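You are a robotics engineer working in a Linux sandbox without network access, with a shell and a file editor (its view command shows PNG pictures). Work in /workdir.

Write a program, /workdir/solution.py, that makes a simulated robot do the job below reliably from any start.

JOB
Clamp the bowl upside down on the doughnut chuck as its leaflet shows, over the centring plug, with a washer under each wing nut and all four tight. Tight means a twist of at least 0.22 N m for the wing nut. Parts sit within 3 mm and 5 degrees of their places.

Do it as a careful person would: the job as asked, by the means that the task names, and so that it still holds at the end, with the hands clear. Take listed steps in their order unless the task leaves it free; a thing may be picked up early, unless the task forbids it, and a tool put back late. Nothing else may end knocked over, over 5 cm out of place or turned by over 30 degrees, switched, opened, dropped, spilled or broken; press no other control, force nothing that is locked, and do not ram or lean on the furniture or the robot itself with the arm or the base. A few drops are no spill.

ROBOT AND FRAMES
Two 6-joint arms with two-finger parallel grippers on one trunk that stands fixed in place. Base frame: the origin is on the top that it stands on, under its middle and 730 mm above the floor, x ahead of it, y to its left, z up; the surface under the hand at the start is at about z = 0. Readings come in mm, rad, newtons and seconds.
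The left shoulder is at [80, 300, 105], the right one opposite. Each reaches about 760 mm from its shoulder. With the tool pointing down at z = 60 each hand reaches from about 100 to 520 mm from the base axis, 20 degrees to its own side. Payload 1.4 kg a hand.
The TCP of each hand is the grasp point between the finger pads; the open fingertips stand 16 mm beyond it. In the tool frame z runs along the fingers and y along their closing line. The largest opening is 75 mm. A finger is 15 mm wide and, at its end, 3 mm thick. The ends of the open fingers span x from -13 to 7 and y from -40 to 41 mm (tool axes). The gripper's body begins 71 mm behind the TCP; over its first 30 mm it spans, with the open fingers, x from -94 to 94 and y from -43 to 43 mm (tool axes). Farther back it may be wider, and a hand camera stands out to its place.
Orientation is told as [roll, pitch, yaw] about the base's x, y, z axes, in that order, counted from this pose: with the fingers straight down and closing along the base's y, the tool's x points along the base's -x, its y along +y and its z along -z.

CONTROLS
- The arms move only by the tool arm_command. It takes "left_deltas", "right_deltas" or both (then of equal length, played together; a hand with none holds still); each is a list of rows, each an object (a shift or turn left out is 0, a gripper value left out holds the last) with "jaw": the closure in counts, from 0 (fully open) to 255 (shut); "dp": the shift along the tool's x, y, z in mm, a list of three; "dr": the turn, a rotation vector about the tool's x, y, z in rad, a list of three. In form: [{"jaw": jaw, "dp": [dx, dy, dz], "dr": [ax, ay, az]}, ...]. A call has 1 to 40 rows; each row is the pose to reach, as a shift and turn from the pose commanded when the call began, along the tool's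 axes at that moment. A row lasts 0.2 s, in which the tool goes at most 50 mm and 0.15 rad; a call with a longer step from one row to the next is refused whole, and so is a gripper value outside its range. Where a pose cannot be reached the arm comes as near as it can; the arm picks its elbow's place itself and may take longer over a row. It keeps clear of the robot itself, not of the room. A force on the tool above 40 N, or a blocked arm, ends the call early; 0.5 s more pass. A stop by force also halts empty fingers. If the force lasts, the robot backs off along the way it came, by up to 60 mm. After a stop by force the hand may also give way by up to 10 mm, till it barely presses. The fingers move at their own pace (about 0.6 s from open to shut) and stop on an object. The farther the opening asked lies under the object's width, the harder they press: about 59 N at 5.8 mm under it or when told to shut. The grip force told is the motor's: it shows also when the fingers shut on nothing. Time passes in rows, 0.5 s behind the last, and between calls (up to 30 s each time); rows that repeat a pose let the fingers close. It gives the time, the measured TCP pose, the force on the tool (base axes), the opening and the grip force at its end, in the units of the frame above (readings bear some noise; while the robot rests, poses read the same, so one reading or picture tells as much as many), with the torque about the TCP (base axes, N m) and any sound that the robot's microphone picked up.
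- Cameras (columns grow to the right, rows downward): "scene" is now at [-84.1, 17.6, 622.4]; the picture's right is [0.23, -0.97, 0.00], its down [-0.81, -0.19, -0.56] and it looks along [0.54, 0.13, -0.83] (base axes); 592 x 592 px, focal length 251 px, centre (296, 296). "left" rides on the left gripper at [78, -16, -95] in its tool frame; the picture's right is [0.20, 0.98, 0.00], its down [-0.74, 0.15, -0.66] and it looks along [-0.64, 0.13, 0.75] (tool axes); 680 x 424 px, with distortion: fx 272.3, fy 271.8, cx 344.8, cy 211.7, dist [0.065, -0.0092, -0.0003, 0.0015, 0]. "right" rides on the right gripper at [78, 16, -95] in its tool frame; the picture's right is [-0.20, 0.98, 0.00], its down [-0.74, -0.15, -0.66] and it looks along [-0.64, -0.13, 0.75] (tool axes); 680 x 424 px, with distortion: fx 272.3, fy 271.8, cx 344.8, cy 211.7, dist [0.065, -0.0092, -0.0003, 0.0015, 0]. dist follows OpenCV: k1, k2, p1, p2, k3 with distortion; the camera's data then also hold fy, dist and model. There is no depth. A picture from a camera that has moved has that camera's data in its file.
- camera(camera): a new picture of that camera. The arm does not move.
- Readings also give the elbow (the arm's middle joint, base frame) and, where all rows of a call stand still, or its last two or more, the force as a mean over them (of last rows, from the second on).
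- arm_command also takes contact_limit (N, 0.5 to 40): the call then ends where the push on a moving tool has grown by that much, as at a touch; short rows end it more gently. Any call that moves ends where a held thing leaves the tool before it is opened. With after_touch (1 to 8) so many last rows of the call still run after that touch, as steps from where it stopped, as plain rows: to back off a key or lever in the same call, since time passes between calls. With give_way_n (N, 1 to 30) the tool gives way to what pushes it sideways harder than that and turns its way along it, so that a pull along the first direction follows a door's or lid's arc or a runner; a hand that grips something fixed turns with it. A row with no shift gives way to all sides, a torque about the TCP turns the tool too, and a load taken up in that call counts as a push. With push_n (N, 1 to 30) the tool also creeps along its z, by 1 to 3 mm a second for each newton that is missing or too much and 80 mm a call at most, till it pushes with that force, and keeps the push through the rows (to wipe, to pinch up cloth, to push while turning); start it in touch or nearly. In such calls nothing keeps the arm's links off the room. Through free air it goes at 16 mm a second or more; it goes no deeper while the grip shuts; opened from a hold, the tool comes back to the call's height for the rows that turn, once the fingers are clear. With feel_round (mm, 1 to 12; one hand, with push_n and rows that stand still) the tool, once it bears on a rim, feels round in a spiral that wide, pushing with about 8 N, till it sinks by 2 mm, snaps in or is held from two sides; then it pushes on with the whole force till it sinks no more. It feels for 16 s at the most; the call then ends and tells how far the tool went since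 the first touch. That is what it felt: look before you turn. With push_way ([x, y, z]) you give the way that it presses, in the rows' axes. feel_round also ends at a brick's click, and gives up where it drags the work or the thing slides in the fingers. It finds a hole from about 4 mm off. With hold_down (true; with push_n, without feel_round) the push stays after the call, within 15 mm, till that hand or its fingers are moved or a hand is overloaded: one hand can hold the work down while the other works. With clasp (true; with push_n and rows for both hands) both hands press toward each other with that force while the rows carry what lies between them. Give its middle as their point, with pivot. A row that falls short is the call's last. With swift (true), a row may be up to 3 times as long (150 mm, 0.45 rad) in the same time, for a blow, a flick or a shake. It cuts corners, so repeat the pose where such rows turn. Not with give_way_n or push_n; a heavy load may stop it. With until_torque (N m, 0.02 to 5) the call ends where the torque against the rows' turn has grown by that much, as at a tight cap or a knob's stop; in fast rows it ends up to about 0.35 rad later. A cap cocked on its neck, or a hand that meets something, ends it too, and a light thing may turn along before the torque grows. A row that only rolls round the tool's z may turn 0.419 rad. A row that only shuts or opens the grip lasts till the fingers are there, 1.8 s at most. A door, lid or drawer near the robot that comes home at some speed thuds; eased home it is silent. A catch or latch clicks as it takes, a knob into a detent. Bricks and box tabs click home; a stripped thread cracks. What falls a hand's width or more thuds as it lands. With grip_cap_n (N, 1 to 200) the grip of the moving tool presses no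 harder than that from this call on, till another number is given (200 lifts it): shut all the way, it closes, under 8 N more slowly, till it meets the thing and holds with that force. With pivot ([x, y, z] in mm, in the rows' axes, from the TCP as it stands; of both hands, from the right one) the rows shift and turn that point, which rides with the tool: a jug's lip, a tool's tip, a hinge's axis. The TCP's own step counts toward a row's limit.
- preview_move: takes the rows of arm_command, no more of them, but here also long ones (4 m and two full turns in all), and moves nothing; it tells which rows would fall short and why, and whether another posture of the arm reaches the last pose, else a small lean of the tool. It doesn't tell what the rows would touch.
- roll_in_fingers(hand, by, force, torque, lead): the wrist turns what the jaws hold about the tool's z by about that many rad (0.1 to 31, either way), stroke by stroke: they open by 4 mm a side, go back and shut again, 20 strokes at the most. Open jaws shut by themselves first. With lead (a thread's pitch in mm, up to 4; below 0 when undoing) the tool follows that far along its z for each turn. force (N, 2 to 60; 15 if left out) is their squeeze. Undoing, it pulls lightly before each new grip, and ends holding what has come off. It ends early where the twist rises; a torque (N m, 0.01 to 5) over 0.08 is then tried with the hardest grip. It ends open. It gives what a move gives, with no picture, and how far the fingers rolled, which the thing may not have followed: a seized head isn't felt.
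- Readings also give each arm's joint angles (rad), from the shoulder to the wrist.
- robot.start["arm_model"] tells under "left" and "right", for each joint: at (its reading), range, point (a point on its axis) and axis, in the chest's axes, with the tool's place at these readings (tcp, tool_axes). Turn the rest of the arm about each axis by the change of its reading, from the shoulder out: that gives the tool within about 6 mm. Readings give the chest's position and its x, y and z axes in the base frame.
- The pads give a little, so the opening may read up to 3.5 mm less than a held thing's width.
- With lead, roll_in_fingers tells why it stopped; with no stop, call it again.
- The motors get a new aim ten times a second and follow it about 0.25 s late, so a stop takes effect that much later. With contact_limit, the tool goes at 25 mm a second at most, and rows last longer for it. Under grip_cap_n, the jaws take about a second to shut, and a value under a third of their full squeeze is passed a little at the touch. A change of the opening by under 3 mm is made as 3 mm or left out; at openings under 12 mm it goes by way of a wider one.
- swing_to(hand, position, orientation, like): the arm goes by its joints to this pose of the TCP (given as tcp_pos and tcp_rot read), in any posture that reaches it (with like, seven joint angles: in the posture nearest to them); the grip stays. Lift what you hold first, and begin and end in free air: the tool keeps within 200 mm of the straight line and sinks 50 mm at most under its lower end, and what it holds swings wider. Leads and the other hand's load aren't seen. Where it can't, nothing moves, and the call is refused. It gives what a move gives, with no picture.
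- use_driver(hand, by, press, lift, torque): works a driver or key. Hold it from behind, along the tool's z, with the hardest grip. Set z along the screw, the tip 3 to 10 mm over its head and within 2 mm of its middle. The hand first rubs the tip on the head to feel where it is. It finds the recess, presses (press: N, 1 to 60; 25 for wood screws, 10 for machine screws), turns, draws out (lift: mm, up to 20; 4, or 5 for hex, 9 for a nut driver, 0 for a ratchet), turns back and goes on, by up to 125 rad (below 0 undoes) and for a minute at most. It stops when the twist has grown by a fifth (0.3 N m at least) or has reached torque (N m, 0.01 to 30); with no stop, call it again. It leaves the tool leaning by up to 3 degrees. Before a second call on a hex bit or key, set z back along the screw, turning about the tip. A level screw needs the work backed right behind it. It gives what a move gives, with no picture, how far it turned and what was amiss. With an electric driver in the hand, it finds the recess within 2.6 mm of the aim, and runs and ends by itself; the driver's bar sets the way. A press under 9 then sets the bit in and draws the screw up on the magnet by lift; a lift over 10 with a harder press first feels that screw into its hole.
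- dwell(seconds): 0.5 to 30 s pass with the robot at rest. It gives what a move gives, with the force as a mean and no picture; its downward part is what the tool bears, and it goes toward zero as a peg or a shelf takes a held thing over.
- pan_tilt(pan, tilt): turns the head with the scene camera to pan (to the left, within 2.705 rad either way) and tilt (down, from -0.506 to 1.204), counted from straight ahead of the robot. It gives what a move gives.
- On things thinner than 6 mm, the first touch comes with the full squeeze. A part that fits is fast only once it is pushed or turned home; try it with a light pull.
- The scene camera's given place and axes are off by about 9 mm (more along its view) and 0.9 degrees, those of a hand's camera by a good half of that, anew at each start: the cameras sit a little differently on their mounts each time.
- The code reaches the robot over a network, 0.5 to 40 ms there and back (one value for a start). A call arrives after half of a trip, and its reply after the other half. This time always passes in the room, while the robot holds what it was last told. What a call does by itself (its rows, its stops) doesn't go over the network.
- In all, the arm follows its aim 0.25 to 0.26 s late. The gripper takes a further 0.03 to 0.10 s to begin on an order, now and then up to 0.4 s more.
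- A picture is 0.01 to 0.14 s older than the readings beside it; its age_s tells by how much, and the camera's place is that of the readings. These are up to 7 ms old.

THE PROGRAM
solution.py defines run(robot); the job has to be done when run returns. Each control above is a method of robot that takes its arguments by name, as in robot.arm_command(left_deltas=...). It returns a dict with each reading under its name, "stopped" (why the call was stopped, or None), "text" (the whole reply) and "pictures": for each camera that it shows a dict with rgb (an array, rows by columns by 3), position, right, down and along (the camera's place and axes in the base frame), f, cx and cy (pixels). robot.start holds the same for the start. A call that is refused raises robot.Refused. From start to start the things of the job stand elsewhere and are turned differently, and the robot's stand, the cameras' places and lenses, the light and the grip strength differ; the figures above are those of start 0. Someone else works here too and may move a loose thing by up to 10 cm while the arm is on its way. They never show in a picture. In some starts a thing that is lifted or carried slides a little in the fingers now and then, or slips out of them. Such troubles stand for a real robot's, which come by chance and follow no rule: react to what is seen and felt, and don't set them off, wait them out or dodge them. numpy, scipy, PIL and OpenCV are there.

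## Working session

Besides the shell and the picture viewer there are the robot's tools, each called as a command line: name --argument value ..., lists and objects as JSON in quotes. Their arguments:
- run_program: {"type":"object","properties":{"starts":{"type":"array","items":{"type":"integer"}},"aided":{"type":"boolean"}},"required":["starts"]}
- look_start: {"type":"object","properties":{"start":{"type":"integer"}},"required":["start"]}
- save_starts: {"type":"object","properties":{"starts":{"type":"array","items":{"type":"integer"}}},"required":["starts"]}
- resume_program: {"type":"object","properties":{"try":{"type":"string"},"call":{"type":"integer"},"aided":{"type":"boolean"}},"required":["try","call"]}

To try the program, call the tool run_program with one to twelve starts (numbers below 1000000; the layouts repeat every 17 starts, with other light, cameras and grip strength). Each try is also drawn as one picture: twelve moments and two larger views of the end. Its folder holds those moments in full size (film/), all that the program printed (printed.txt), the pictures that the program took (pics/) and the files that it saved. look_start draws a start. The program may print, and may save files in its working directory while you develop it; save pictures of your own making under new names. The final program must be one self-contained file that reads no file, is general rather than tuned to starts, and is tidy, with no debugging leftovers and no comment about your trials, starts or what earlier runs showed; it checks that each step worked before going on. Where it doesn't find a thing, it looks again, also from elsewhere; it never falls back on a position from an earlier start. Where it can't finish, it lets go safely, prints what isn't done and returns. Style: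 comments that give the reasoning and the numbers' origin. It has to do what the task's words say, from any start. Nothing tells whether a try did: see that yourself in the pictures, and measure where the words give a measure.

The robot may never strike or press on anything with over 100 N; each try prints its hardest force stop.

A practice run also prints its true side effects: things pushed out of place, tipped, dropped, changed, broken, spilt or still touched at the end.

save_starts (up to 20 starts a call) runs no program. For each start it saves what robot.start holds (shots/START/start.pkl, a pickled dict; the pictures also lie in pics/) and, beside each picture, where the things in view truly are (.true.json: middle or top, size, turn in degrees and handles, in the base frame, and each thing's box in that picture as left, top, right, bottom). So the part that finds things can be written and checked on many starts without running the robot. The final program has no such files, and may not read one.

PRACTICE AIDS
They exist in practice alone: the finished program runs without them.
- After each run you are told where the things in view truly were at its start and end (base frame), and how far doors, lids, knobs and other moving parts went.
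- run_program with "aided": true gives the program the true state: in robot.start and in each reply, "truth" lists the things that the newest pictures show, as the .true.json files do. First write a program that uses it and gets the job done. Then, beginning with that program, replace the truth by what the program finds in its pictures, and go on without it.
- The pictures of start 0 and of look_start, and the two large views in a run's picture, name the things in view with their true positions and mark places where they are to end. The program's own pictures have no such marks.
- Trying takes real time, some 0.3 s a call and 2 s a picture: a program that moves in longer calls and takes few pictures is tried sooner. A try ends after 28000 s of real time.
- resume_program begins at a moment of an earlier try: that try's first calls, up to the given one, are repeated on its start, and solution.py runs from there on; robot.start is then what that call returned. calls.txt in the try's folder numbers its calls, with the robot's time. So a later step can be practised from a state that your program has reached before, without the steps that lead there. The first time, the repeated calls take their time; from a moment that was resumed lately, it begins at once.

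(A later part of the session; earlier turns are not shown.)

```bash
cd /workdir; cat runs/068_start49/printed.txt | head -20; grep -v ' look ' runs/068_start49/log.txt | cut -c1-230 | sed -n 1,140p
```

```text
787 spin 2 12 None right lean 66 z 101.4 -> 95.9 95.9 yaw 70 70 seen 0 (106.0, -171.0)
806 spin 2 4 None right lean 70 z 96.5 -> 95.1 95.0 yaw 80 171 seen 1 (106.0, 177.0)
815 spin 2 2 None right lean 70 z 95.0 -> 93.4 94.7 yaw 80 166 seen 1 (106.0, 171.0)
824 spin 2 2 None right lean 70 z 94.7 -> 94.1 94.8 yaw 80 -15 seen 1 (106.0, 166.0)
870 SETBACK the left arm stopped short (stopped in row 5 (left hand): the held thing left the tool; th
907 spin 3 12 None left lean 50 z 101.0 -> 95.0 95.3 yaw -10 -27 seen 1 (106.0, 152.0)
918 spin 3 3 None left lean 50 z 95.3 -> 93.7 94.7 yaw -10 -9 seen 1 (105.0, -10.0)
927 spin 3 2 None left lean 49 z 94.7 -> 94.0 94.1 yaw -10 -56 seen 1 (105.0, -59.0)
959 spin 1 11 None right lean 46 z 100.5 -> 94.8 94.8 yaw 70 70 seen 0 (106.0, -92.0)
978 spin 1 3 None right lean 46 z 95.6 -> 93.6 94.7 yaw 70 104 seen 1 (105.0, -87.0)
987 spin 1 2 None right lean 46 z 94.7 -> 93.6 93.6 yaw 70 70 seen 0 (104.0, 50.0)
1041 drive 0 180 -> 180 False z 92.6 yaw -158 seen 0 (103.0, 116.0)
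1041 MARK shove robot 2320s
1059 SETBACK the right arm stopped short (stopped in row 1 (right hand): the force on the tool passed i
1062 shove 2 4 False yaw -14 -> -18 seen 0 (106.0, 144.0)
1070 SETBACK the right arm stopped short (out of reach)
1077 lose wing nut [692.24  -3.4  104.97]
1077 SETBACK the fingers closed to 0 mm on the wing nut
1096 spin 2 3 None right lean 62 z 95.5 -> 94.0 94.0 yaw 40 40 seen 0 (106.0, 130.0)
1110 spin 2 2 None left lean 58 z 95.3 -> 93.5 93.5 yaw -20 -20 seen 0 (106.0, 127.0)
787 spin 2 12 None right lean 66 z 101.4 -> 95.9 95.9 yaw 70 70 seen 0 (106.0, -171.0)
806 spin 2 4 None right lean 70 z 96.5 -> 95.1 95.0 yaw 80 171 seen 1 (106.0, 177.0)
815 spin 2 2 None right lean 70 z 95.0 -> 93.4 94.7 yaw 80 166 seen 1 (106.0, 171.0)
824 spin 2 2 None right lean 70 z 94.7 -> 94.1 94.8 yaw 80 -15 seen 1 (106.0, 166.0)
824 plan left wing nut [338.84 -47.69  16.53] lean 5 w 37.8 -> ('[272.21 143.83  16.95] lean 5', 'tilt 96')
831 settle 0.77 in 3
833 shut 37.8 22.9 [338.82 -44.31  16.33] lean 6
836 in hand [0. 0. 0.] [0. 0. 0.] vs truth [ 2.73  4.33 -0.44]
843 plan left wing nut [272.23 146.14  17.28] lean 26 w 37.8 -> None
850 settle 0.35 in 4
852 shut 37.8 24.8 [268.82 146.83  17.37] lean 27
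855 in hand [ 0.35 -0.92  1.94] [ 1.26  1.97 -2.81] vs truth [ 3.34 -2.35 -0.45]
864 settle 1.24 in 8
865 lower to 99.5 stays 3.5 [ 3.61 -1.32 -2.15  0.04]
866 rub (0.5, 0.15) [ 1.04  0.36 -3.75]
867   turn 35 twist 0.10 -0.08 z 99.6 [686.22 123.02 116.72] lean 71
870   > ['stopped in row 5 (left hand): the held thing left the tool; the commanded pose is now the measured one'] [0.161, 0.672, 0.0, 0.908, 0.276, 0.963, -0.45] [0.035, -0.593, 0.0, 1.293, 1.297, 1.606, 0.01]
870 SETBACK the left arm stopped short (stopped in row 5 (left hand): the held thing left the tool; th
907 spin 3 12 None left lean 50 z 101.0 -> 95.0 95.3 yaw -10 -27 seen 1 (106.0, 152.0)
918 spin 3 3 None left lean 50 z 95.3 -> 93.7 94.7 yaw -10 -9 seen 1 (105.0, -10.0)
927 spin 3 2 None left lean 49 z 94.7 -> 94.0 94.1 yaw -10 -56 seen 1 (105.0, -59.0)
959 spin 1 11 None right lean 46 z 100.5 -> 94.8 94.8 yaw 70 70 seen 0 (106.0, -92.0)
978 spin 1 3 None right lean 46 z 95.6 -> 93.6 94.7 yaw 70 104 seen 1 (105.0, -87.0)
987 spin 1 2 None right lean 46 z 94.7 -> 93.6 93.6 yaw 70 70 seen 0 (104.0, 50.0)
992 MARK next 11 after fitting the wing nuts robot 2265s cpu 49s
998 settle 1.22 in 3
998 reach left turn 7 lean 46.0
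999 shut 13.6 50.3 [572.67 110.32 111.27] lean 46
1000   turn 4 twist 0.14 0.19 z 92.3 [572.49 111.18 111.22] lean 46
1001   turn 8 twist 0.16 0.27 z 92.0 [572.72 112.26 110.99] lean 46
1002   turn 16 twist 0.27 0.30 z 91.7 [573.22 114.61 110.66] lean 46
1003   turn 4 twist 0.27 0.30 z 91.4 [573.42 115.2  110.31] lean 46
1004   turn 4 twist 0.26 0.36 z 91.2 [573.44 115.4  110.18] lean 46
1005   turn 4 twist 0.26 0.29 z 91.1 [573.8  115.98 110.08] lean 45
1006   turn 4 twist 0.26 0.30 z 91.7 [574.13 116.43 110.68] lean 45
1007   turn 4 twist 0.23 0.33 z 91.3 [574.42 116.73 110.25] lean 46
1008   turn 4 twist 0.23 0.38 z 91.3 [574.87 117.08 110.28] lean 46
1009   turn 4 twist 0.22 0.37 z 91.3 [575.31 117.33 110.31] lean 45
1010   turn 4 twist 0.30 0.41 z 91.2 [575.8  118.07 110.2 ] lean 46
1011   turn 4 twist 0.20 0.43 z 91.6 [576.15 118.27 110.62] lean 46
1012   turn 4 twist 0.17 0.38 z 91.7 [576.69 118.77 110.62] lean 46
1013   turn 7 twist 0.23 0.49 z 91.4 [577.45 118.88 110.33] lean 46
1013 stroke left 75 -> 75 z 92.3 twist 0.23 0.49 w 13.6
1016   turn -15 twist -0.06 -0.03 z 90.5 [575.59 118.08 109.5 ] lean 46
1017 shut 13.2 49.5 [574.7  117.62 109.65] lean 46
1018   turn 4 twist 0.20 0.37 z 90.2 [575.48 118.79 109.2 ] lean 46
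1019   turn 4 twist 0.26 0.44 z 90.2 [575.91 118.84 109.21] lean 45
1020   turn 4 twist 0.20 0.51 z 90.1 [576.53 119.5  109.12] lean 46
1021   turn 3 twist 0.34 0.48 z 90.0 [577.06 119.45 109.  ] lean 45
1021 stroke left 15 -> 15 z 92.3 twist 0.34 0.48 w 13.2
1024   turn -15 twist -0.06 0.00 z 90.7 [575.79 118.08 109.65] lean 46
1025 shut 13.6 49.7 [575.44 117.4  109.94] lean 46
1026   turn 4 twist -0.04 0.10 z 90.4 [576.14 118.18 109.36] lean 46
1027   turn 8 twist 0.20 0.34 z 91.1 [576.88 118.63 110.09] lean 46
1028   turn 3 twist 0.20 0.33 z 90.8 [577.44 119.02 109.8 ] lean 45
1028 stroke left 15 -> 15 z 92.2 twist 0.20 0.33 w 12.8
1030   turn -75 twist -0.09 -0.03 z 91.6 [571.69 110.75 110.49] lean 46
1031 shut 36.2 49.4 [572.05 109.57 111.04] lean 46
1032   turn 4 twist 0.06 0.18 z 92.7 [572.73 111.3  111.64] lean 46
1033   > ['stopped in row 2 (left hand): the held thing left the tool; the commanded pose is now the measured one'] [0.407, 0.56, 0.0, 1.314, 0.524, 1.812, 0.187] [0.016, -0.599, 0.0, 1.293, 1.299, 1.585, 0.007]
1033   turn 8 twist 0.01 -0.00 z 91.1 [567.64 113.38 110.12] lean 45
1034   turn 16 twist 0.15 0.31 z 91.2 [566.93 116.47 110.29] lean 45
1035   turn 20 twist 0.25 0.17 z 94.6 [564.94 122.49 113.79] lean 44
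1036   turn 20 twist 0.28 0.10 z 94.6 [569.7  126.38 113.84] lean 44
1037   turn 7 twist 0.20 0.18 z 94.9 [571.34 126.48 114.1 ] lean 44
1037 stroke left 75 -> 75 z 92.0 twist 0.20 0.18 w 2.2
1041 drive 0 180 -> 180 False z 92.6 yaw -158 seen 0 (103.0, 116.0)
1041 MARK shove robot 2320s
1050 settle 0.48 in 3
1051   push [ 0.  0. -0.] read [-6.1 -1.3  0.6] exerted [ 0.4  0.4 -0.3  0.1] tip [669.   -2.7 106.3] [659.25 -14.48 112.  ] lean 70
1052   push [ 3.7  3.4 -0.9] read [-1.2 -1.5  1.4] exerted [ 1.6  2.   0.1 -0. ] tip [674.1   0.5 105.6] [664.14 -11.1  111.13] lean 70
1053   push [ 3.7  3.4 -0.9] read [-13.8  -6.4  -2.2] exerted [ 1.9  2.4 -0.1  0. ] tip [676.7   1.8  95.9] [666.84  -9.73 101.78] lean 69
1054   push [ 3.7  3.4 -0.9] read [-10.8  -4.8  -1.6] exerted [1.7 2.8 0.4 0. ] tip [676.5   3.7  97.5] [666.57  -7.81 103.45] lean 69
1055   push [ 7.5  6.8 -1.7] read [-17.7 -10.9   0.7] exerted [ 5.6  6.2 -0.6  0.1] tip [678.7   3.7  95.9] [668.75  -7.67 101.88] lean 68
1056   push [11.2 10.2 -2.6] read [-25.2 -15.2   0.4] exerted [ 9.5  9.8 -1.8  0.1] tip [679.1   4.4  95.5] [669.14  -6.96 101.54] lean 68
1057   push [15.  13.6 -3.5] read [-15.6 -15.    5. ] exerted [15.1 13.8 -2.5  0.2] tip [679.2   5.4  95.8] [669.31  -6.02 102.  ] lean 68
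1058   push [18.7 17.  -4.3] read [-19.1 -17.1   2.8] exerted [18.7 17.  -3.4  0.2] tip [679.2   6.   96.4] [669.3   -5.41 102.58] lean 68
1059   > ['stopped in row 1 (right hand): the force on the tool passed its limit at 40 N (the readings are from after the stop); the commanded pose is now the measured one'] [0.01, -0.597, 0.0, 1.295, 1.302, 1.58, -0.002] [0.262, 
1059 SETBACK the right arm stopped short (stopped in row 1 (right hand): the force on the tool passed i
1060   push 0 read [ 3.4  1.4 -1.7] exerted [-2.9 -1.8  1.3 -0. ] tip [677.5   4.1  99.1] [667.57  -7.49 104.75] lean 70
1062 shove 2 4 False yaw -14 -> -18 seen 0 (106.0, 144.0)
1069   > ['right hand out of reach, approached as far as the arm can: row 1 (row 1: joint 4 at its end (1 is at the shoulder); short by 8.0 mm and 0.017 rad)'] [0.012, -0.599, 0.0, 1.299, 1.293, 1.581, 0.009] [1.121, -0.616, 0.0, 
1070 SETBACK the right arm stopped short (out of reach)
1076 settle 0.93 in 0
1076 reach right turn 0 lean 85.0
1077 shut 0.0 37.1 [688.7  -21.52 102.92] lean 85
1077 lose wing nut [692.24  -3.4  104.97]
1077 SETBACK the fingers closed to 0 mm on the wing nut
1096 spin 2 3 None right lean 62 z 95.5 -> 94.0 94.0 yaw 40 40 seen 0 (106.0, 130.0)
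1110 spin 2 2 None left lean 58 z 95.3 -> 93.5 93.5 yaw -20 -20 seen 0 (106.0, 127.0)
1124 spin 2 2 None right lean 62 z 94.8 -> 93.5 94.4 yaw 50 122 seen 1 (106.0, 125.0)
1124 MARK shove robot 2511s
1130 settle 0.19 in 3
1131   push [ 0.  0. -0.] read [-12.5  -5.2  -0.4] exerted [ 0.2  0.4 -0.6 -0.1] tip [676.2  11.3 104.1] [663.43   6.2  112.79] lean 58
1132   push [ 0.  0. -0.] read [-13.7  -5.4  -1.8] exerted [-0.2  0.5 -0.2 -0.1] tip [678.6  13.1 103.6] [665.86   7.91 112.33] lean 58
1133   push [ 0.  0. -0.] read [-8.8 -3.7 -1.1] exerted [ 0.4  0.6 -0.1 -0.1] tip [679.   13.4 100. ] [666.31   8.23 108.92] lean 57
1134   push [ 4.4  2.5 -1.6] read [-0.5 -0.2  2.4] exerted [ 5.1  2.9 -1.1  0. ] tip [680.3  12.7 100.4] [667.59   7.62 109.27] lean 57
1135   push [ 8.7  5.1 -3.1] read [-7.7 -5.4  2.4] exerted [ 7.1  4.2 -1.1  0.1] tip [681.8  11.7  95.6] [669.05   6.8  104.59] lean 57
1136   push [13.1  7.6 -4.7] read [-14.6  -7.3   2.5] exerted [11.4  6.1 -3.   0.2] tip [682.9  14.5  95.4] [670.18   9.43 104.26] lean 57
1137   push [13.1  7.6 -4.7] read [-23.8 -12.    2.4] exerted [12.5  6.8 -3.9  0.2] tip [683.   14.4  94.7] [670.36   9.42 103.75] lean 56
1138   push [17.5 10.1 -6.2] read [-20.8 -10.5   2. ] exerted [15.8  8.7 -4.1  0.1] tip [683.5  14.9  95.4] [670.88   9.91 104.38] lean 56
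1139   push [21.8 12.7 -7.8] read [-17.8  -8.6   4.1] exerted [19.  10.3 -5.   0.2] tip [684.1  15.3  95.8] [671.43  10.3  104.73] lean 57
1140   push [26.2 15.2 -9.3] read [-26.1 -13.1   6.2] exerted [23.1 12.4 -7.3  0.2] tip [689.2  18.   95.4] [676.38  12.98 104.06] lean 58
1141   > ['stopped in row 1 (right hand): the force on the tool passed its limit at 40 N (the readings are from after the stop); the commanded pose is now the measured one'] [0.003, -0.595, 0.0, 1.292, 1.295, 1.576, 0.002] [0.401,
1141 SETBACK the right arm stopped short (stopped in row 1 (right hand): the force on the tool passed i
1142   push 0 read [8.7 4.6 0.4] exerted [-4.  -2.6  2.3 -0. ] tip [686.7  17.5  96.1] [673.8   12.35 104.71] lean 58
1144 shove 2 28 False yaw 122 -> 94 seen 0 (105.0, 93.0)
1152 settle 3.91 in 3
1152 reach right turn 8 lean 77.5
1153 shut 13.6 49.8 [687.19 -15.77 107.43] lean 78
1154   turn 4 twist 0.31 0.24 z 95.9 [685.71 -15.71 108.  ] lean 79
1155   turn 8 twist 0.43 0.49 z 95.7 [683.62 -14.55 107.88] lean 79
1156   turn 4 twist 0.33 0.48 z 95.7 [682.67 -13.94 107.86] lean 78
1157   turn 4 twist 0.55 0.52 z 95.8 [681.97 -13.14 107.93] lean 79
1158   turn 4 twist 0.36 0.58 z 95.2 [681.44 -12.6  107.47] lean 78
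1159   turn 4 twist 0.29 0.56 z 95.1 [680.72 -11.74 107.38] lean 78
1160   turn 2 twist 0.35 0.50 z 94.4 [680.2  -11.39 106.76] lean 78
1160 stroke right 30 -> 30 z 95.3 twist 0.35 0.50 w 13.6
1163   turn -15 twist -0.04 -0.27 z 92.2 [685.72 -13.14 104.47] lean 78
1164 shut 13.6 50.5 [684.75 -12.24 104.82] lean 78
1165   turn 4 twist 0.47 0.54 z 93.8 [683.86 -11.77 105.91] lean 79
1166   turn 4 twist 0.31 0.56 z 93.4 [682.84 -11.29 105.59] lean 78
1167   turn 4 twist 0.27 0.66 z 93.3 [682.08 -10.98 105.52] lean 78
1168   turn 3 twist 0.35 0.57 z 93.5 [681.38 -10.32 105.82] lean 78
1168 stroke right 15 -> 15 z 95.3 twist 0.35 0.57 w 14.0
1170   turn -15 twist -0.08 -0.25 z 91.2 [685.02 -13.1  103.46] lean 78
1171 shut 13.2 50.2 [685.29 -11.82 104.59] lean 78
1172   turn 4 twist 0.28 0.29 z 93.6 [684.29 -11.23 105.66] lean 79
1173   turn 4 twist 0.23 0.43 z 93.5 [683.89 -10.64 105.72] lean 78
1174   turn 4 twist 0.27 0.47 z 93.5 [683.34 -10.1  105.73] lean 78
1175   turn 3 twist 0.26 0.37 z 93.8 [682.89  -9.44 105.88] lean 79
1175 stroke right 15 -> 15 z 95.2 twist 0.26 0.37 w 14.0
1179 MARK shove robot 2572s
1186 settle 3.34 in 4
1187   push [ 0.  0. -0.] read [-8.3 -1.4 -1.9] exerted [-1.6 -0.7 -0.6 -0. ] tip [672.4 -12.  101.5] [662.71 -23.83 107.03] lean 70
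1188   push [ 0.  0. -0.] read [ 3.  -0.1  0.2] exerted [-1.8 -0.3 -0.4 -0.1] tip [675.1 -10.6  99.1] [665.37 -22.47 104.72] lean 70
1189   push [ 0.  0. -0.] read [-10.9  -3.8  -0.1] exerted [-1.7  0.2 -0.5 -0.1] tip [676.3  -9.3  97.4] [666.69 -21.22 103.05] lean 70
1190   push [ 3.7  3.4 -0.8] read [ 1.9 -2.6 -1.1] exerted [ 1.1  2.4  0.2 -0. ] tip [676.6  -5.7  97.7] [666.81 -17.37 103.52] lean 69
1191   push [ 3.7  3.4 -0.8] read [-18.   -8.9   0.5] exerted [ 1.4  2.7 -0.3  0. ] tip [677.8  -4.5  95.1] [668.1  -16.17 100.95] lean 69
1192   push [ 7.5  6.8 -1.6] read [-0.9 -7.2  2.8] exerted [ 7.5  7.  -1.9  0.3] tip [678.9  -3.2  95.3] [669.24 -14.9  101.27] lean 69
```

View /workdir/runs/068_start49/film.png

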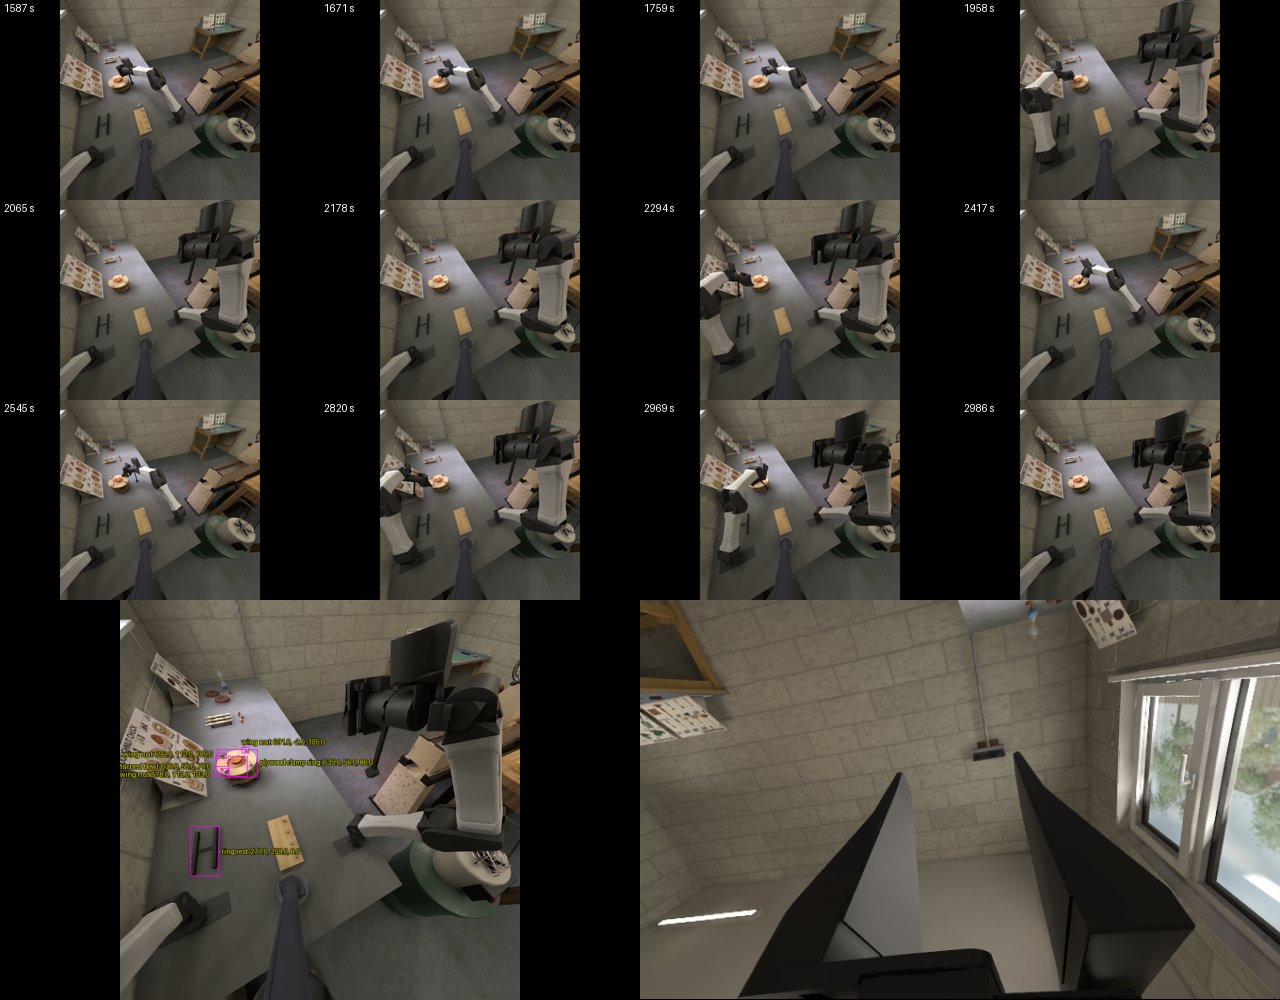

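```bash
cd /workdir; grep -v ' look ' runs/068_start49/log.txt | cut -c1-170 | sed -n '141,400p' | grep -v 'turn 4 twist'
```

```text
1193   push [11.2 10.2 -2.5] read [-26.  -15.8   2.2] exerted [12.4 11.  -3.   0.4] tip [679.7  -2.4  94.5] [670.11 -14.16 100.5 ] lean 68
1194   push [15.  13.6 -3.3] read [ -9.9 -14.3   2.7] exerted [16.4 14.3 -3.7  0.4] tip [679.7  -1.9  95.9] [670.12 -13.65 101.85] lean 68
1195   > ['stopped in row 1 (right hand): the force on the tool passed its limit at 40 N (the readings are from after the stop); the commanded pose is now the measured on
1195 SETBACK the right arm stopped short (stopped in row 1 (right hand): the force on the tool passed i
1196   push 0 read [13.8  3.4 -1.2] exerted [-2.  -1.4  0.8 -0.1] tip [675.2  -2.   96.4] [665.65 -13.94 102.08] lean 70
1198 shove 2 0 False yaw 17 -> 17 seen 0 (105.0, 47.0)
1206 settle 4.98 in 3
1206 reach right turn 5 lean 70.0
1207 shut 12.0 49.9 [685.76 -12.06 111.32] lean 71
1211   turn 3 twist 0.30 0.60 z 98.0 [682.52  -9.52 112.02] lean 71
1211 stroke right 15 -> 15 z 94.9 twist 0.30 0.60 w 12.8
1215 MARK shove robot 2618s
1222 settle 6.03 in 4
1223   push [ 0.  0. -0.] read [ 0.1 -1.   1.4] exerted [-4.2 -1.3  1.2 -0.3] tip [672.9 -11.6 107.6] [662.32 -22.76 112.99] lean 71
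1224   push [ 0.  0. -0.] read [-11.2  -4.3   0.9] exerted [-4.1 -0.7  0.7 -0.4] tip [675.9  -8.1 113.7] [665.28 -19.23 118.9 ] lean 71
1225   push [ 0.  0. -0.] read [1.1 1.3 1.1] exerted [-4.8 -1.2  0.4 -0.5] tip [679.9  -3.1 113.6] [669.18 -14.27 118.76] lean 72
1226   push [ 0.  0. -0.] read [-8.3 -3.1  0.1] exerted [-5.3 -1.4  0.3 -0.5] tip [683.3   1.9 112.2] [672.67  -9.37 117.27] lean 72
1227   push [ 0.  0. -0.] read [-8.4 -3.1 -0.3] exerted [-5.5 -1.7  0.6 -0.5] tip [687.1   6.7 111.1] [676.42  -4.48 116.27] lean 72
1228   push [ 0.  0. -0.] read [-10.9  -2.8  -1.5] exerted [-5.2 -1.3  0.5 -0.5] tip [691.1  10.5 110.4] [680.51  -0.79 115.61] lean 71
1229   push 0 read [ 4.6  2.3 -0.5] exerted [-6.5 -2.7  0.7 -0.6] tip [690.   10.1 111.5] [679.35  -1.17 116.58] lean 72
1231 shove 2 140 False yaw 18 -> -135 seen 1 (105.0, 45.0)
1231 drive 2 180 -> 274 False z 94.9 yaw -135 seen 1 (105.0, 45.0)
1237 settle 5.87 in 3
1237 reach right turn 7 lean 56.0
1238 shut 12.4 49.8 [577.09  -6.33 110.73] lean 57
1240   turn 8 twist 0.09 -0.01 z 94.3 [575.58  -4.91 111.21] lean 58
1241   turn 16 twist 0.09 0.11 z 93.5 [575.23  -3.61 110.36] lean 58
1242   turn 20 twist 0.09 0.16 z 93.4 [574.86  -2.4  110.22] lean 58
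1243   turn 12 twist 0.07 0.13 z 93.4 [575.09  -1.2  110.25] lean 58
1243 stroke right 60 -> 60 z 92.8 twist 0.07 0.13 w 12.4
1253 settle 0.33 in 2
1253 reach left turn 7 lean 56.0
1254 shut 12.8 49.9 [569.46   1.29 109.67] lean 56
1256   turn 8 twist 0.08 0.16 z 93.1 [570.07   2.95 110.33] lean 56
1257   turn 16 twist 0.10 0.18 z 92.2 [572.01   5.57 109.43] lean 56
1258   turn 20 twist 0.11 0.19 z 92.1 [575.11   7.89 109.41] lean 56
1259   turn 12 twist 0.22 0.21 z 92.0 [577.38   8.7  109.28] lean 56
1259 stroke left 60 -> 60 z 92.6 twist 0.22 0.21 w 12.8
1261   turn -15 twist -0.13 -0.06 z 90.3 [575.12   7.99 107.5 ] lean 56
1262 shut 2.0 50.1 [569.41  12.39 114.88] lean 56
1262 lose wing nut [579.38  -2.56 103.21]
1262 SETBACK the fingers closed to 2 mm on the wing nut
1268   > ['right hand out of reach, approached as far as the arm can: row 2 (row 2: joint 4 at its end (1 is at the shoulder); short by 7.0 mm and 0.0 rad)'] [0.394, 0.70
1269 SETBACK the right arm stopped short (out of reach)
1290 settle 1.29 in 2
1290 reach right turn 20 lean 77.5
1291 shut 11.0 50.4 [578.42 -18.15 105.58] lean 78
1293   turn 8 twist 0.18 0.11 z 93.7 [575.57 -19.46 106.06] lean 78
1294   turn 16 twist 0.23 0.24 z 93.6 [571.54 -18.15 105.91] lean 78
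1295   turn 20 twist 0.32 0.35 z 93.4 [565.46 -12.57 105.74] lean 78
1299   turn 8 twist 0.48 0.23 z 92.4 [562.92  -8.99 104.96] lean 77
1300   turn 16 twist 0.59 -0.03 z 92.6 [561.56  -4.37 105.19] lean 77
1301   turn 20 twist 0.71 0.10 z 92.3 [561.91   0.64 104.91] lean 77
1302   turn 16 twist 0.77 0.14 z 92.9 [563.11   3.74 105.51] lean 77
1302 stroke right 120 -> 120 z 92.4 twist 0.77 0.14 w 14.2
1309 settle 0.74 in 0
1309 reach left turn 19 lean 56.0
1310 shut 13.8 50.0 [570.5    2.29 109.31] lean 56
1311 stroke left 45 -> 4 z 92.4 twist 0.70 0.69 w 14.0
1315 drive 1 180 -> 134 True z 93.3 yaw 172 seen 1 (104.0, 172.0)
1321 settle 0.90 in 3
1321 reach left turn 5 lean 70.0
1322 shut 13.6 50.2 [683.08 117.91 108.59] lean 70
1324   turn 8 twist 0.10 0.20 z 93.8 [684.84 121.27 108.15] lean 70
1325   turn 3 twist 0.06 0.14 z 94.4 [685.31 120.42 108.78] lean 70
1325 stroke left 15 -> 15 z 94.3 twist 0.06 0.14 w 12.8
1334 settle 1.15 in 3
1334 reach left turn 5 lean 77.5
1335 shut 12.8 50.0 [685.3  120.44 108.  ] lean 77
1337   turn 8 twist 0.13 0.25 z 95.2 [687.69 123.48 107.63] lean 77
1338   turn 3 twist 0.18 0.31 z 95.0 [688.46 123.83 107.49] lean 77
1338 stroke left 15 -> 15 z 95.1 twist 0.18 0.31 w 12.6
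1341 MARK shove robot 2783s
1346 settle 0.93 in 2
1347   push [ 0.  0. -0.] read [-6.4  2.2 -0.6] exerted [ 0.4  0.5 -0.5 -0.1] tip [681.7 127.4 106.3] [668.61 126.55 115.94] lean 54
1348   push [ 0.  0. -0.] read [-7.5  3.3 -1.3] exerted [-0.2  0.7 -0.1 -0.1] tip [683.4 127.8 105.5] [670.26 126.94 115.16] lean 54
1349   push [ 5.   0.  -1.5] read [-11.9   3.7  -1.1] exerted [ 4.3  0.7 -1.3  0. ] tip [687.2 125.7  97.8] [674.2  124.96 107.56] lean 53
1350   push [ 5.   0.  -1.5] read [-16.3   4.3  -1.4] exerted [ 4.4  1.2 -0.8 -0.1] tip [687.9 125.6  95.3] [674.98 124.87 105.24] lean 53
1351   push [10.   0.  -2.9] read [-12.1   1.2  -1.4] exerted [ 8.6  1.  -1.3 -0.1] tip [688.7 126.2  96.2] [675.81 125.55 106.06] lean 53
1352   push [15.   0.1 -4.4] read [-3.4 -5.4  4.3] exerted [13.1  0.8 -2.5 -0. ] tip [689.2 126.4  96.4] [676.35 125.83 106.4 ] lean 52
1353   push [20.   0.1 -5.9] read [-29.1   5.2   0.7] exerted [18.   0.5 -3.4  0. ] tip [689.8 126.3  95.5] [676.98 125.77 105.45] lean 52
1354   push [25.1  0.1 -7.3] read [-26.    2.2   3.4] exerted [22.7  0.4 -4.9  0. ] tip [691.  126.6  95.6] [678.13 126.09 105.58] lean 52
1355   push [30.1  0.1 -8.8] read [-31.    1.6   6.1] exerted [27.8  0.  -7.   0.1] tip [692.7 127.9  94.7] [679.85 127.32 104.68] lean 52
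1356   push 0 read [-3.8  2.2 -2.3] exerted [ 1.5 -0.6  0.5  0.1] tip [683.4 130.9  96.1] [670.61 129.75 106.09] lean 52
1358 shove 3 11 True yaw -76 -> -84 seen 1 (105.0, -83.0)
1358 drive 3 180 -> 41 True z 94.9 yaw -84 seen 1 (105.0, -83.0)
1361 settle 0.38 in 0
1361 reach left turn 19 lean 50.5
1362 shut 19.6 49.6 [566.01 113.25 108.58] lean 49
1364   turn 8 twist 0.20 0.30 z 92.7 [559.82 114.51 111.3 ] lean 48
1366   turn 8 twist 0.18 0.33 z 92.4 [560.74 118.28 111.04] lean 48
1367   turn 16 twist 0.33 0.28 z 91.9 [563.22 123.05 110.56] lean 48
1371   turn 8 twist 0.41 0.32 z 91.9 [567.26 125.5  110.48] lean 48
1375   turn 3 twist 0.48 0.43 z 91.9 [571.68 128.07 110.53] lean 48
1375 stroke left 75 -> 75 z 92.0 twist 0.48 0.43 w 2.8
1378   turn -15 twist -0.09 -0.14 z 90.6 [575.97 118.13 108.86] lean 50
1379 shut 13.6 50.2 [575.62 117.61 108.54] lean 51
1381   turn 8 twist 0.28 0.32 z 90.5 [577.63 119.81 108.73] lean 50
1382   turn 3 twist 0.44 0.41 z 90.5 [578.08 119.97 108.78] lean 50
1382 stroke left 15 -> 15 z 92.0 twist 0.44 0.41 w 13.2
1384   turn -15 twist -0.07 -0.02 z 88.9 [575.05 117.63 107.14] lean 50
1385 shut 21.8 50.2 [575.51 117.98 107.32] lean 50
1387   turn 8 twist 0.24 0.35 z 90.4 [577.57 119.77 108.69] lean 50
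1388   turn 3 twist 0.26 0.57 z 90.2 [577.79 119.98 108.42] lean 50
1388 stroke left 15 -> 15 z 91.9 twist 0.26 0.57 w 13.2
1399 settle 0.26 in 1
1399 reach right turn 8 lean 70.0
1400 shut 18.8 50.1 [577.52  97.28 106.86] lean 71
1402   turn 8 twist 0.49 0.05 z 93.0 [575.43  96.98 107.1 ] lean 71
1403   turn 16 twist 0.55 0.30 z 92.8 [570.31 100.75 106.94] lean 71
1410   turn 8 twist 0.59 0.24 z 92.1 [566.63 106.61 106.59] lean 69
1410 stroke right 60 -> 60 z 91.4 twist 0.59 0.24 w 20.4
1414 drive 0 180 -> 180 False z 92.4 yaw 56 seen 1 (103.0, 60.0)
1418 settle 0.92 in 1
1418 reach right turn 18 lean 70.0
1419 shut 12.8 50.0 [682.05 -13.14 108.54] lean 70
1423   turn 3 twist 0.24 0.24 z 95.3 [678.62 -12.38 109.76] lean 69
1423 stroke right 15 -> 15 z 94.8 twist 0.24 0.24 w 11.0
1425   turn -15 twist -0.08 -0.11 z 91.2 [681.91 -12.34 105.53] lean 70
1426 shut 13.0 49.9 [683.68 -13.03 107.42] lean 70
1430   turn 3 twist 0.15 0.24 z 94.9 [679.03 -12.18 109.26] lean 70
1430 stroke right 15 -> 15 z 94.8 twist 0.15 0.24 w 11.6
1433 MARK shove robot 2892s
1440 settle 0.51 in 4
1441   push [ 0.  0. -0.] read [-6.8 -1.7  1.4] exerted [-1.2 -0.5  0.8 -0.1] tip [666.7 -11.2 106.8] [656.36 -22.57 112.38] lean 70
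1442   push [ 0.  0. -0.] read [-7.6 -3.2  0.5] exerted [-0.7 -0.   0.2 -0.1] tip [668.3  -9.8 103.6] [658.04 -21.16 109.24] lean 70
1443   push [ 0.  0. -0.] read [-6.7 -1.5  0.3] exerted [-0.6  0.3 -0.1 -0.2] tip [670.1  -9.3 104.2] [659.8  -20.61 109.81] lean 70
1444   push [ 3.8  3.3 -0.9] read [-14.4  -5.9   0.1] exerted [ 1.2  1.5 -0.3 -0.1] tip [674.1  -5.1 104.4] [663.58 -16.2  110.02] lean 70
1445   push [ 3.8  3.3 -0.9] read [-17.6  -7.3   0.4] exerted [ 2.7  2.8 -0.8 -0. ] tip [673.5  -2.8 104.6] [663.22 -14.15 110.21] lean 70
1446   push [ 7.6  6.6 -1.8] read [-19.5 -11.3   1.4] exerted [ 7.6  7.  -1.9  0. ] tip [673.3  -1.8 104.5] [663.05 -13.07 110.24] lean 69
1447   push [11.5  9.9 -2.7] read [-24.3 -14.7   3.8] exerted [12.7 10.8 -2.5  0.1] tip [673.3  -1.2 104.9] [663.08 -12.57 110.66] lean 69
1448   push [15.3 13.1 -3.7] read [-23.4 -17.1   6.1] exerted [16.9 14.1 -3.8  0.2] tip [673.4  -0.4 104.8] [663.19 -11.77 110.63] lean 69
1449   > ['stopped in row 1 (right hand): the force on the tool passed its limit at 40 N (the readings are from after the stop); the commanded pose is now the measured on
1449 SETBACK the right arm stopped short (stopped in row 1 (right hand): the force on the tool passed i
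1450   push 0 read [10.1  3.5  0.1] exerted [-1.4 -1.3  0.1 -0. ] tip [674.6  -4.3 105.9] [664.14 -15.57 111.33] lean 71
1452 shove 2 9 False yaw -162 -> -156 seen 1 (105.0, 46.0)
1458 settle 4.91 in 3
1458 reach right turn 17 lean 70.0
1459 shut 12.0 49.6 [684.7  -11.54 113.58] lean 71
1461   turn 8 twist 0.48 0.44 z 100.3 [684.2   -8.6  114.28] lean 71
1462   turn 3 twist 0.81 0.67 z 100.5 [683.87  -8.15 114.46] lean 71
1462 stroke right 15 -> 15 z 94.7 twist 0.81 0.67 w 12.8
1466 drive 2 180 -> 25 True z 95.0 yaw -135 seen 1 (105.0, 45.0)
1470 settle 0.29 in 0
1470 reach left turn 19 lean 50.5
1471 shut 14.0 50.2 [571.71   0.91 108.78] lean 50
1473 stroke left 45 -> 8 z 92.5 twist 0.62 0.66 w 14.0
1477 drive 1 180 -> 3 True z 93.2 yaw 172 seen 1 (103.0, 172.0)
1477 MARK shove robot 2946s
1483 settle 0.24 in 2
1484   push [ 0. -0. -0.] read [-12.    4.7  -1.7] exerted [ 0.9  0.2 -0.7 -0.1] tip [685.  129.4 107.6] [672.56 129.98 118.03] lean 50
1485   push [ 0. -0. -0.] read [-5.1  2.4 -1.3] exerted [-0.7  0.4 -0.3 -0.1] tip [686.8 129.8 106.3] [674.34 130.37 116.74] lean 50
1486   push [ 5.  -0.2 -1.6] read [-12.7   4.5  -2.9] exerted [ 3.6  0.3 -0.8 -0. ] tip [689.8 126.4  99. ] [677.47 127.11 109.67] lean 49
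1487   push [ 5.  -0.2 -1.6] read [ 2.1 -4.3  3.9] exerted [ 4.6  0.4 -0.7 -0. ] tip [690.2 126.4  96.9] [677.99 127.12 107.71] lean 48
1488   push [10.  -0.5 -3.3] read [-15.    1.3  -1.7] exerted [ 9.   0.1 -1.4 -0. ] tip [691.2 127.   96.2] [679.   127.71 107.01] lean 48
1489   push [15.  -0.7 -4.9] read [-21.2   3.1   0.2] exerted [13.  -0.2 -2.6  0. ] tip [691.9 127.2  96. ] [679.72 127.99 106.82] lean 48
1490   push [20.  -1.  -6.6] read [-25.5   3.4   1.6] exerted [17.6 -0.5 -4.  -0. ] tip [692.5 127.3  96. ] [680.39 128.13 106.83] lean 48
1491   push [25.  -1.2 -8.2] read [-29.8   2.8   2.5] exerted [22.4 -1.  -5.5  0.1] tip [693.1 127.4  95.6] [680.97 128.24 106.45] lean 48
1492   push [30.  -1.5 -9.8] read [-26.5   2.3   7.8] exerted [26.9 -1.5 -6.9  0.1] tip [694.  127.5  95.6] [681.88 128.36 106.43] lean 48
1493   push 0 read [12.9 -5.6  1.6] exerted [-1.  -0.3  1.8 -0. ] tip [686.4 132.7  99.9] [674.14 133.11 110.61] lean 49
1495 shove 3 3 True yaw -82 -> -86 seen 0 (105.0, -87.0)
1495 drive 3 180 -> 3 True z 94.6 yaw -86 seen 0 (105.0, -87.0)
1502 settle 0.62 in 3
1502 reach left turn 7 lean 70.0
1503 shut 14.0 50.5 [570.99 101.33 104.96] lean 69
1506 stroke left 120 -> 12 z 92.4 twist 0.56 0.85 w 14.2
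1510 drive 0 180 -> 7 True z 92.7 yaw 54 seen 1 (103.0, 54.0)
1510 MARK next 12 after tightening the wing nuts robot 2982s cpu 58s
1512 MARK next 13 after taking the hands away robot 2986s cpu 0s
1512 FINISHED robot 2986s cpu 108s
```

```bash
cd /workdir; cat t59.py; cat src/e_parts.py | sed -n 1,131p
```

```text
from harness import *
import time
j=restore('runs/063_start49/st/0758.pkl'); C=j.chuck.pose
t=time.time(); print([j.goal_costs(NUT,at).min().round(1) for at in STUDS],time.time()-t)
for at in STUDS:
    c=j.goal_costs(NUT,at); a,p,g=np.unravel_index(c.argmin(),c.shape); print(a,p,g,'lean',round(180-tilt_of(GRIPS[NUT].grasps[g])/DEG),'turn',5*free_strides(j.table(NUT,j.goal(NUT,at)))[a,p,g])
for at in STUDS:
    if j.nut_on(at) is None: j.enter(NUT,C@shift(at[0],at[1],94)@rot(Z,.7),(1,1,1,.1,.1,.1))
for k,at in enumerate(STUDS):
    nut=j.nut_on(at); foot=shift(*place(j.on_stud(at,nut.pose))[:2],94); H=FINELY_ROUND[::2]; t=time.time()
    tools=foot@H[:,None,None]@np.array([f.bounds for f in FLICKS]); c=np.array([j.costs(a,tools,17,0,nut).max(-1) for a in j.arms.values()])
    a,h,f=np.unravel_index(c.argmin(),c.shape); print(k,'flick options',np.isfinite(c).sum(),a,-10*h%360,f<4 or FLAT_POKES[f-4],c.min().round(1),round(time.time()-t,1))
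    if k>1:
      for yaw in range(0,180,15):
        pose=foot@rot(Z,yaw*DEG); nut.pose=pose; t=time.time()
        w=[j.ways_to_turn(nut,pose,o)[2].max().round(1) for o in OPENINGS]
        try: arm,start,f,wing,force=j.way_to_shove(nut,pose); s=f'{arm.side} head {heading(f[:3,0])/DEG:.0f} lean {180-tilt_of(start)/DEG:.0f} wing {wing/DEG:.0f} F {(force@f[:3,:3]).round(2)}'
        except Setback: s=None
        print('  ',yaw,w,s,round(time.time()-t,1))


# ---------------------------------------------------------------- the things of the job

FLAT = (0.3, 0.004)  # spread of height and tilt for what lies flat on the top


class Kind:
    """What a thing looks like and how much room it takes, in its own frame (z up from its foot)."""

    def __init__(self, name, shape, solids=(), turns=0, rests=(np.eye(4),), give=FLAT, tint=None):
        self.name, self.shape, self.solids = name, shape, solids
        self.turns = turns  # how often it looks the same in a full turn; 0 for a round thing
        self.rests = rests  # the poses in which it is found ...
        self.give = give    # ... and their spread in height and tilt
        self.tint = tint    # weights of L, a and b, and the least that it differs from the bench by them
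        self.small = shape.radius < 30

    def spread(self, across, turn):
        """Of a pose at rest whose place and heading are known that well."""
        return np.array([across, across, self.give[0], self.give[1], self.give[1], turn if self.turns else 1e-3])

    def headings(self, step):
        """Turns about the upright that give each look once, so many rad apart."""
        return rot(Z, np.arange(0, 2 * np.pi / self.turns - 1e-6, step) if self.turns else np.zeros(1))


WOOD, METAL = ((0, 0, 1), 12), ((0, -1, 0), -8)  # yellower than the bench; hardly redder
# All measures were taken from pictures of the hand cameras.
CHUCK_TOP, STUD_TOP, RING_SEAT, RING_THICKNESS, WASHER_THICKNESS = 48.0, 104.5, 80.0, 12.0, 2.0
STUDS = [(80 * np.cos(a), 80 * np.sin(a), 0) for a in np.arange(45, 360, 90) * DEG]  # in order round the chuck
PEGS = [(x, -24, 0) for x in (-84, -28, 28, 84)]
PEG_SHOULDER = 18.0
WING = [(7.6, 1.5), (12, 3.1), (16.8, 8.1), (18.4, 11.5), (19.4, 15.1), (17.9, 18.6), (14.1, 19.6), (10, 16.6), (6.4, 10)]
WING_TIP = 15.0  # height of the nut's widest place
PITCH = 1.25     # M8


CHUCK = Kind("chuck",
             Shape(rod(94.8, 30.3, CHUCK_TOP, 48), rod(4.6, CHUCK_TOP, 58.3, 12),
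                   *[lathe([(0, CHUCK_TOP), (3.8, CHUCK_TOP), (3.8, STUD_TOP - 0.7), (3.1, STUD_TOP), (0, STUD_TOP)], 12, at)
                     for at in STUDS]),
             [drum(95, 0, CHUCK_TOP)] + [drum(4, 0, STUD_TOP, T=shift(*at)) for at in STUDS], turns=4, tint=WOOD)
PLUG = Kind("plug", Shape(lathe([(0, 0), (54.3, 0), (54.3, 3.5), (51.4, 8.5), (15.8, 6.5), (15.8, 23), (0, 23)], 36), crease=0.9),
            [drum(53.5, 0, 8), drum(15.5, 0, 25)], tint=((1, 0, 1), 15))
BOWL = Kind("bowl", Shape(lathe([(0, 0), (61.5, 0), (60.5, 10), (57.5, 20), (52.2, 29), (44.5, 37), (32.5, 43), (22.6, 44),
                                 (24.5, 56), (0, 56)], 36)),
            [drum(61.5, 0, 18), drum(56, 0, 29), drum(48, 0, 37), drum(38, 0, 43), drum(24.5, 0, 56)],
            tint=((0, 1, 0), 12))
# The ring's holes and its cork lining count only as lines on its top.
RING = Kind("ring", Shape(lathe([(47, 0), (95, 0), (95, 12), (47, 12)], 48), lathe([(44.4, 4), (47, 4), (47, 12), (44, 12)], 32),
                          *[rod(4.5, 11, 12.02, 12, at) for at in STUDS]),
            [drum(95, 0, RING_THICKNESS, bore=44.5)], turns=4, rests=[shift(z=8)], give=(7, 0.09), tint=WOOD)
WASHER = Kind("washer", Shape(lathe([(4.5, 0), (12, 0), (12, 2), (4.5, 2)], 24)), [drum(12, 0, 2)], tint=METAL)
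NUT = Kind("wing nut", Shape(lathe([(4.5, 0), (8, 0), (6.4, 10.2), (4.5, 10.2)], 16),
                             *[capped([[(way * x, way * y, z) for x, z in WING] for y in (1.3, -1.3)]) for way in (1, -1)], glossy=True),
           [drum(8, 0, 10), crate((-19.3, -1.3, 4), (19.3, 1.3, 19.5))], turns=2,
           rests=[shift(z=z) @ rot(X, tilt * DEG) @ shift(z=-10)  # lying, leaning on an edge, standing
                  for z, tilt in ((6.3, 96), (6.3, -96), (13, 122), (13, -122), (10, 0))],
           give=(3, 0.2), tint=METAL)
BOARD = Kind("peg board", Shape(brick((-110, -46, 0), (110, 46, 7)),
                                *[lathe([(0, 7), (5.3, 7), (5.3, 18), (3, 18), (3, 22), (0, 22)], 12, at) for at in PEGS]),
             [crate((-110, -46, 0), (110, 46, 7))] + [drum(5.3, 0, 22, T=shift(*at)) for at in PEGS], turns=1, tint=WOOD)
REST = Kind("ring rest", Shape(brick((-85, -41, 0), (85, -29, 15)), brick((-85, 29, 0), (85, 41, 15)), brick((-6, -29, 0), (6, 29, 4))),
            [crate((-85, -41, 0), (85, 41, 16))], turns=2, tint=((-1, 0, 0), 3))
# The leaflet leans back from its lower edge, its print toward -y; every other panel gives the lines between them.
SHEET = shift(0, -96, 0) @ rot(X, 61 * DEG)
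PRINT = [brick((-210, 0, -1), (210, 303, 0))] + [brick((x, y, 0), (x + 100, y + 132, 0.1))
                                                 for x, y in ((-200, 10), (-100, 142), (0, 10), (100, 142))]
LEAFLET = Kind("leaflet", Shape(*[(apply(SHEET, corners), faces) for corners, faces in PRINT]),
               [crate((-210, 0, -110), (210, 303, 0), SHEET)], turns=1)
# Sections of a finger: z, near and far edge along x, and the thickness at each.
FINGER = [(-62, 5.3, -65, 27, 8), (-51, 5.3, -54.3, 24.4, 7), (-10.8, 5.3, -28.6, 7.4, 4), (16.8, 5.3, -7.4, 2.4, 2.4)]


def finger_pair(width, grow=0.0, sections=FINGER):
    inner = width / 2 + 0.7 - grow
    one = np.array([[(far - grow, inner, z + grow), (near + grow, inner, z + grow), (near + grow, inner + a + 2 * grow, z + grow),
                     (far - grow, inner + b + 2 * grow, z + grow)] for z, near, far, a, b in sections])
    return capped(one), capped(one[:, ::-1] * [1, -1, 1])


def fingers(width):
    return Kind("fingers", Shape(*finger_pair(width), crease=-1), turns=1)


PALM = brick((-94, -66, -100), (6, 66, -48))


def hand_shape(width):
    """All of the hand that stands in its camera's way, with half a millimetre for blur."""
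    return Shape(*finger_pair(width, 0.5), PALM)


def pinch(leans, depth):
    """Tool poses that close along y on the origin, with the fingers' lowest corner so deep below it."""
    leans = np.asarray(leans) * DEG
    along = np.clip(leans / 0.5, -1, 1) * FINGER_EDGE  # the point of the fingers' end that lies under the origin
    lowest = (FINGER_EDGE - np.abs(along)) * np.abs(np.sin(leans))
    return shift(z=lowest - depth) @ pointing(0, leans) @ shift(-along, 0, -TIP)


class Grip:
    """How a kind is held. A family of grasps is (tool poses in the thing's frame, the width that the fingers read, cost)."""

    def __init__(self, families, spare, squeeze, mass):
        self.grasps = np.vstack([poses for poses, _, _ in families])
        self.widths, self.costs = np.vstack([np.tile(rest, (len(poses), 1)) for poses, *rest in families]).T
        self.openings, self.opening = self.widths + spare, self.widths[0] + spare
        self.squeeze, self.mass = squeeze, mass


# At a little over 50 degrees the camera meets the bench, so the steps are finer there.
LEANS = np.r_[np.arange(-27.5, 41, 7.5), 46, 50.5, 56, np.arange(62.5, 86, 7.5)]
QUARTER = rot(Z, np.pi / 2)
SPAN, BOSS = 37.8, 13.0  # what the fingers read across a nut's wings and across its boss
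FROM_ABOVE = shift(z=WING_TIP) @ QUARTER @ pinch(LEANS, 11)
GRIPS = {
    PLUG: Grip([(shift(z=18) @ pinch(LEANS, 7.5), 31, 0)], spare=21, squeeze=40, mass=0.06),   # by its knob
    BOWL: Grip([(shift(z=52) @ pinch(LEANS, 6.5), 47.5, 0)], spare=20, squeeze=45, mass=0.1),  # by its foot
    # By its wall, between two holes and either way round. Fingers that reached deeper would meet the bowl.
    RING: Grip([(rot(Z, a * DEG) @ shift(0, 69.7, 9) @ rot(Z, way) @ pinch(LEANS, 4.5), 49.8, 0)
                for a in (-22, -11, 0, 11, 22) for way in (0, np.pi)], spare=18, squeeze=55, mass=0.17),
    # By its rim: deep in the fingers where there is room below it, with the very tips on a bare top.
    WASHER: Grip([(shift(z=1) @ pinch(LEANS, depth), 22.9, cost) for depth, cost in ((5.5, 0), (1.5, 3))],
                 spare=13, squeeze=50, mass=0.006),
    # Standing or lying by the tips of its wings; lying also along its boss, to get it out of a corner.
    NUT: Grip([(FROM_ABOVE, SPAN, 0)]
              + [(shift(z=WING_TIP) @ rot(X, tilt * DEG) @ QUARTER @ pinch(np.arange(-35, 46, 8), 5.5), SPAN, 0) for tilt in (96, -96)]
              + [(shift(z=6) @ rot(X, tilt * DEG) @ pinch((-35, -25, -10, 10, 30, 45), 5), BOSS, 2) for tilt in (90, -90)],
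              spare=15, squeeze=25, mass=0.012)}
```

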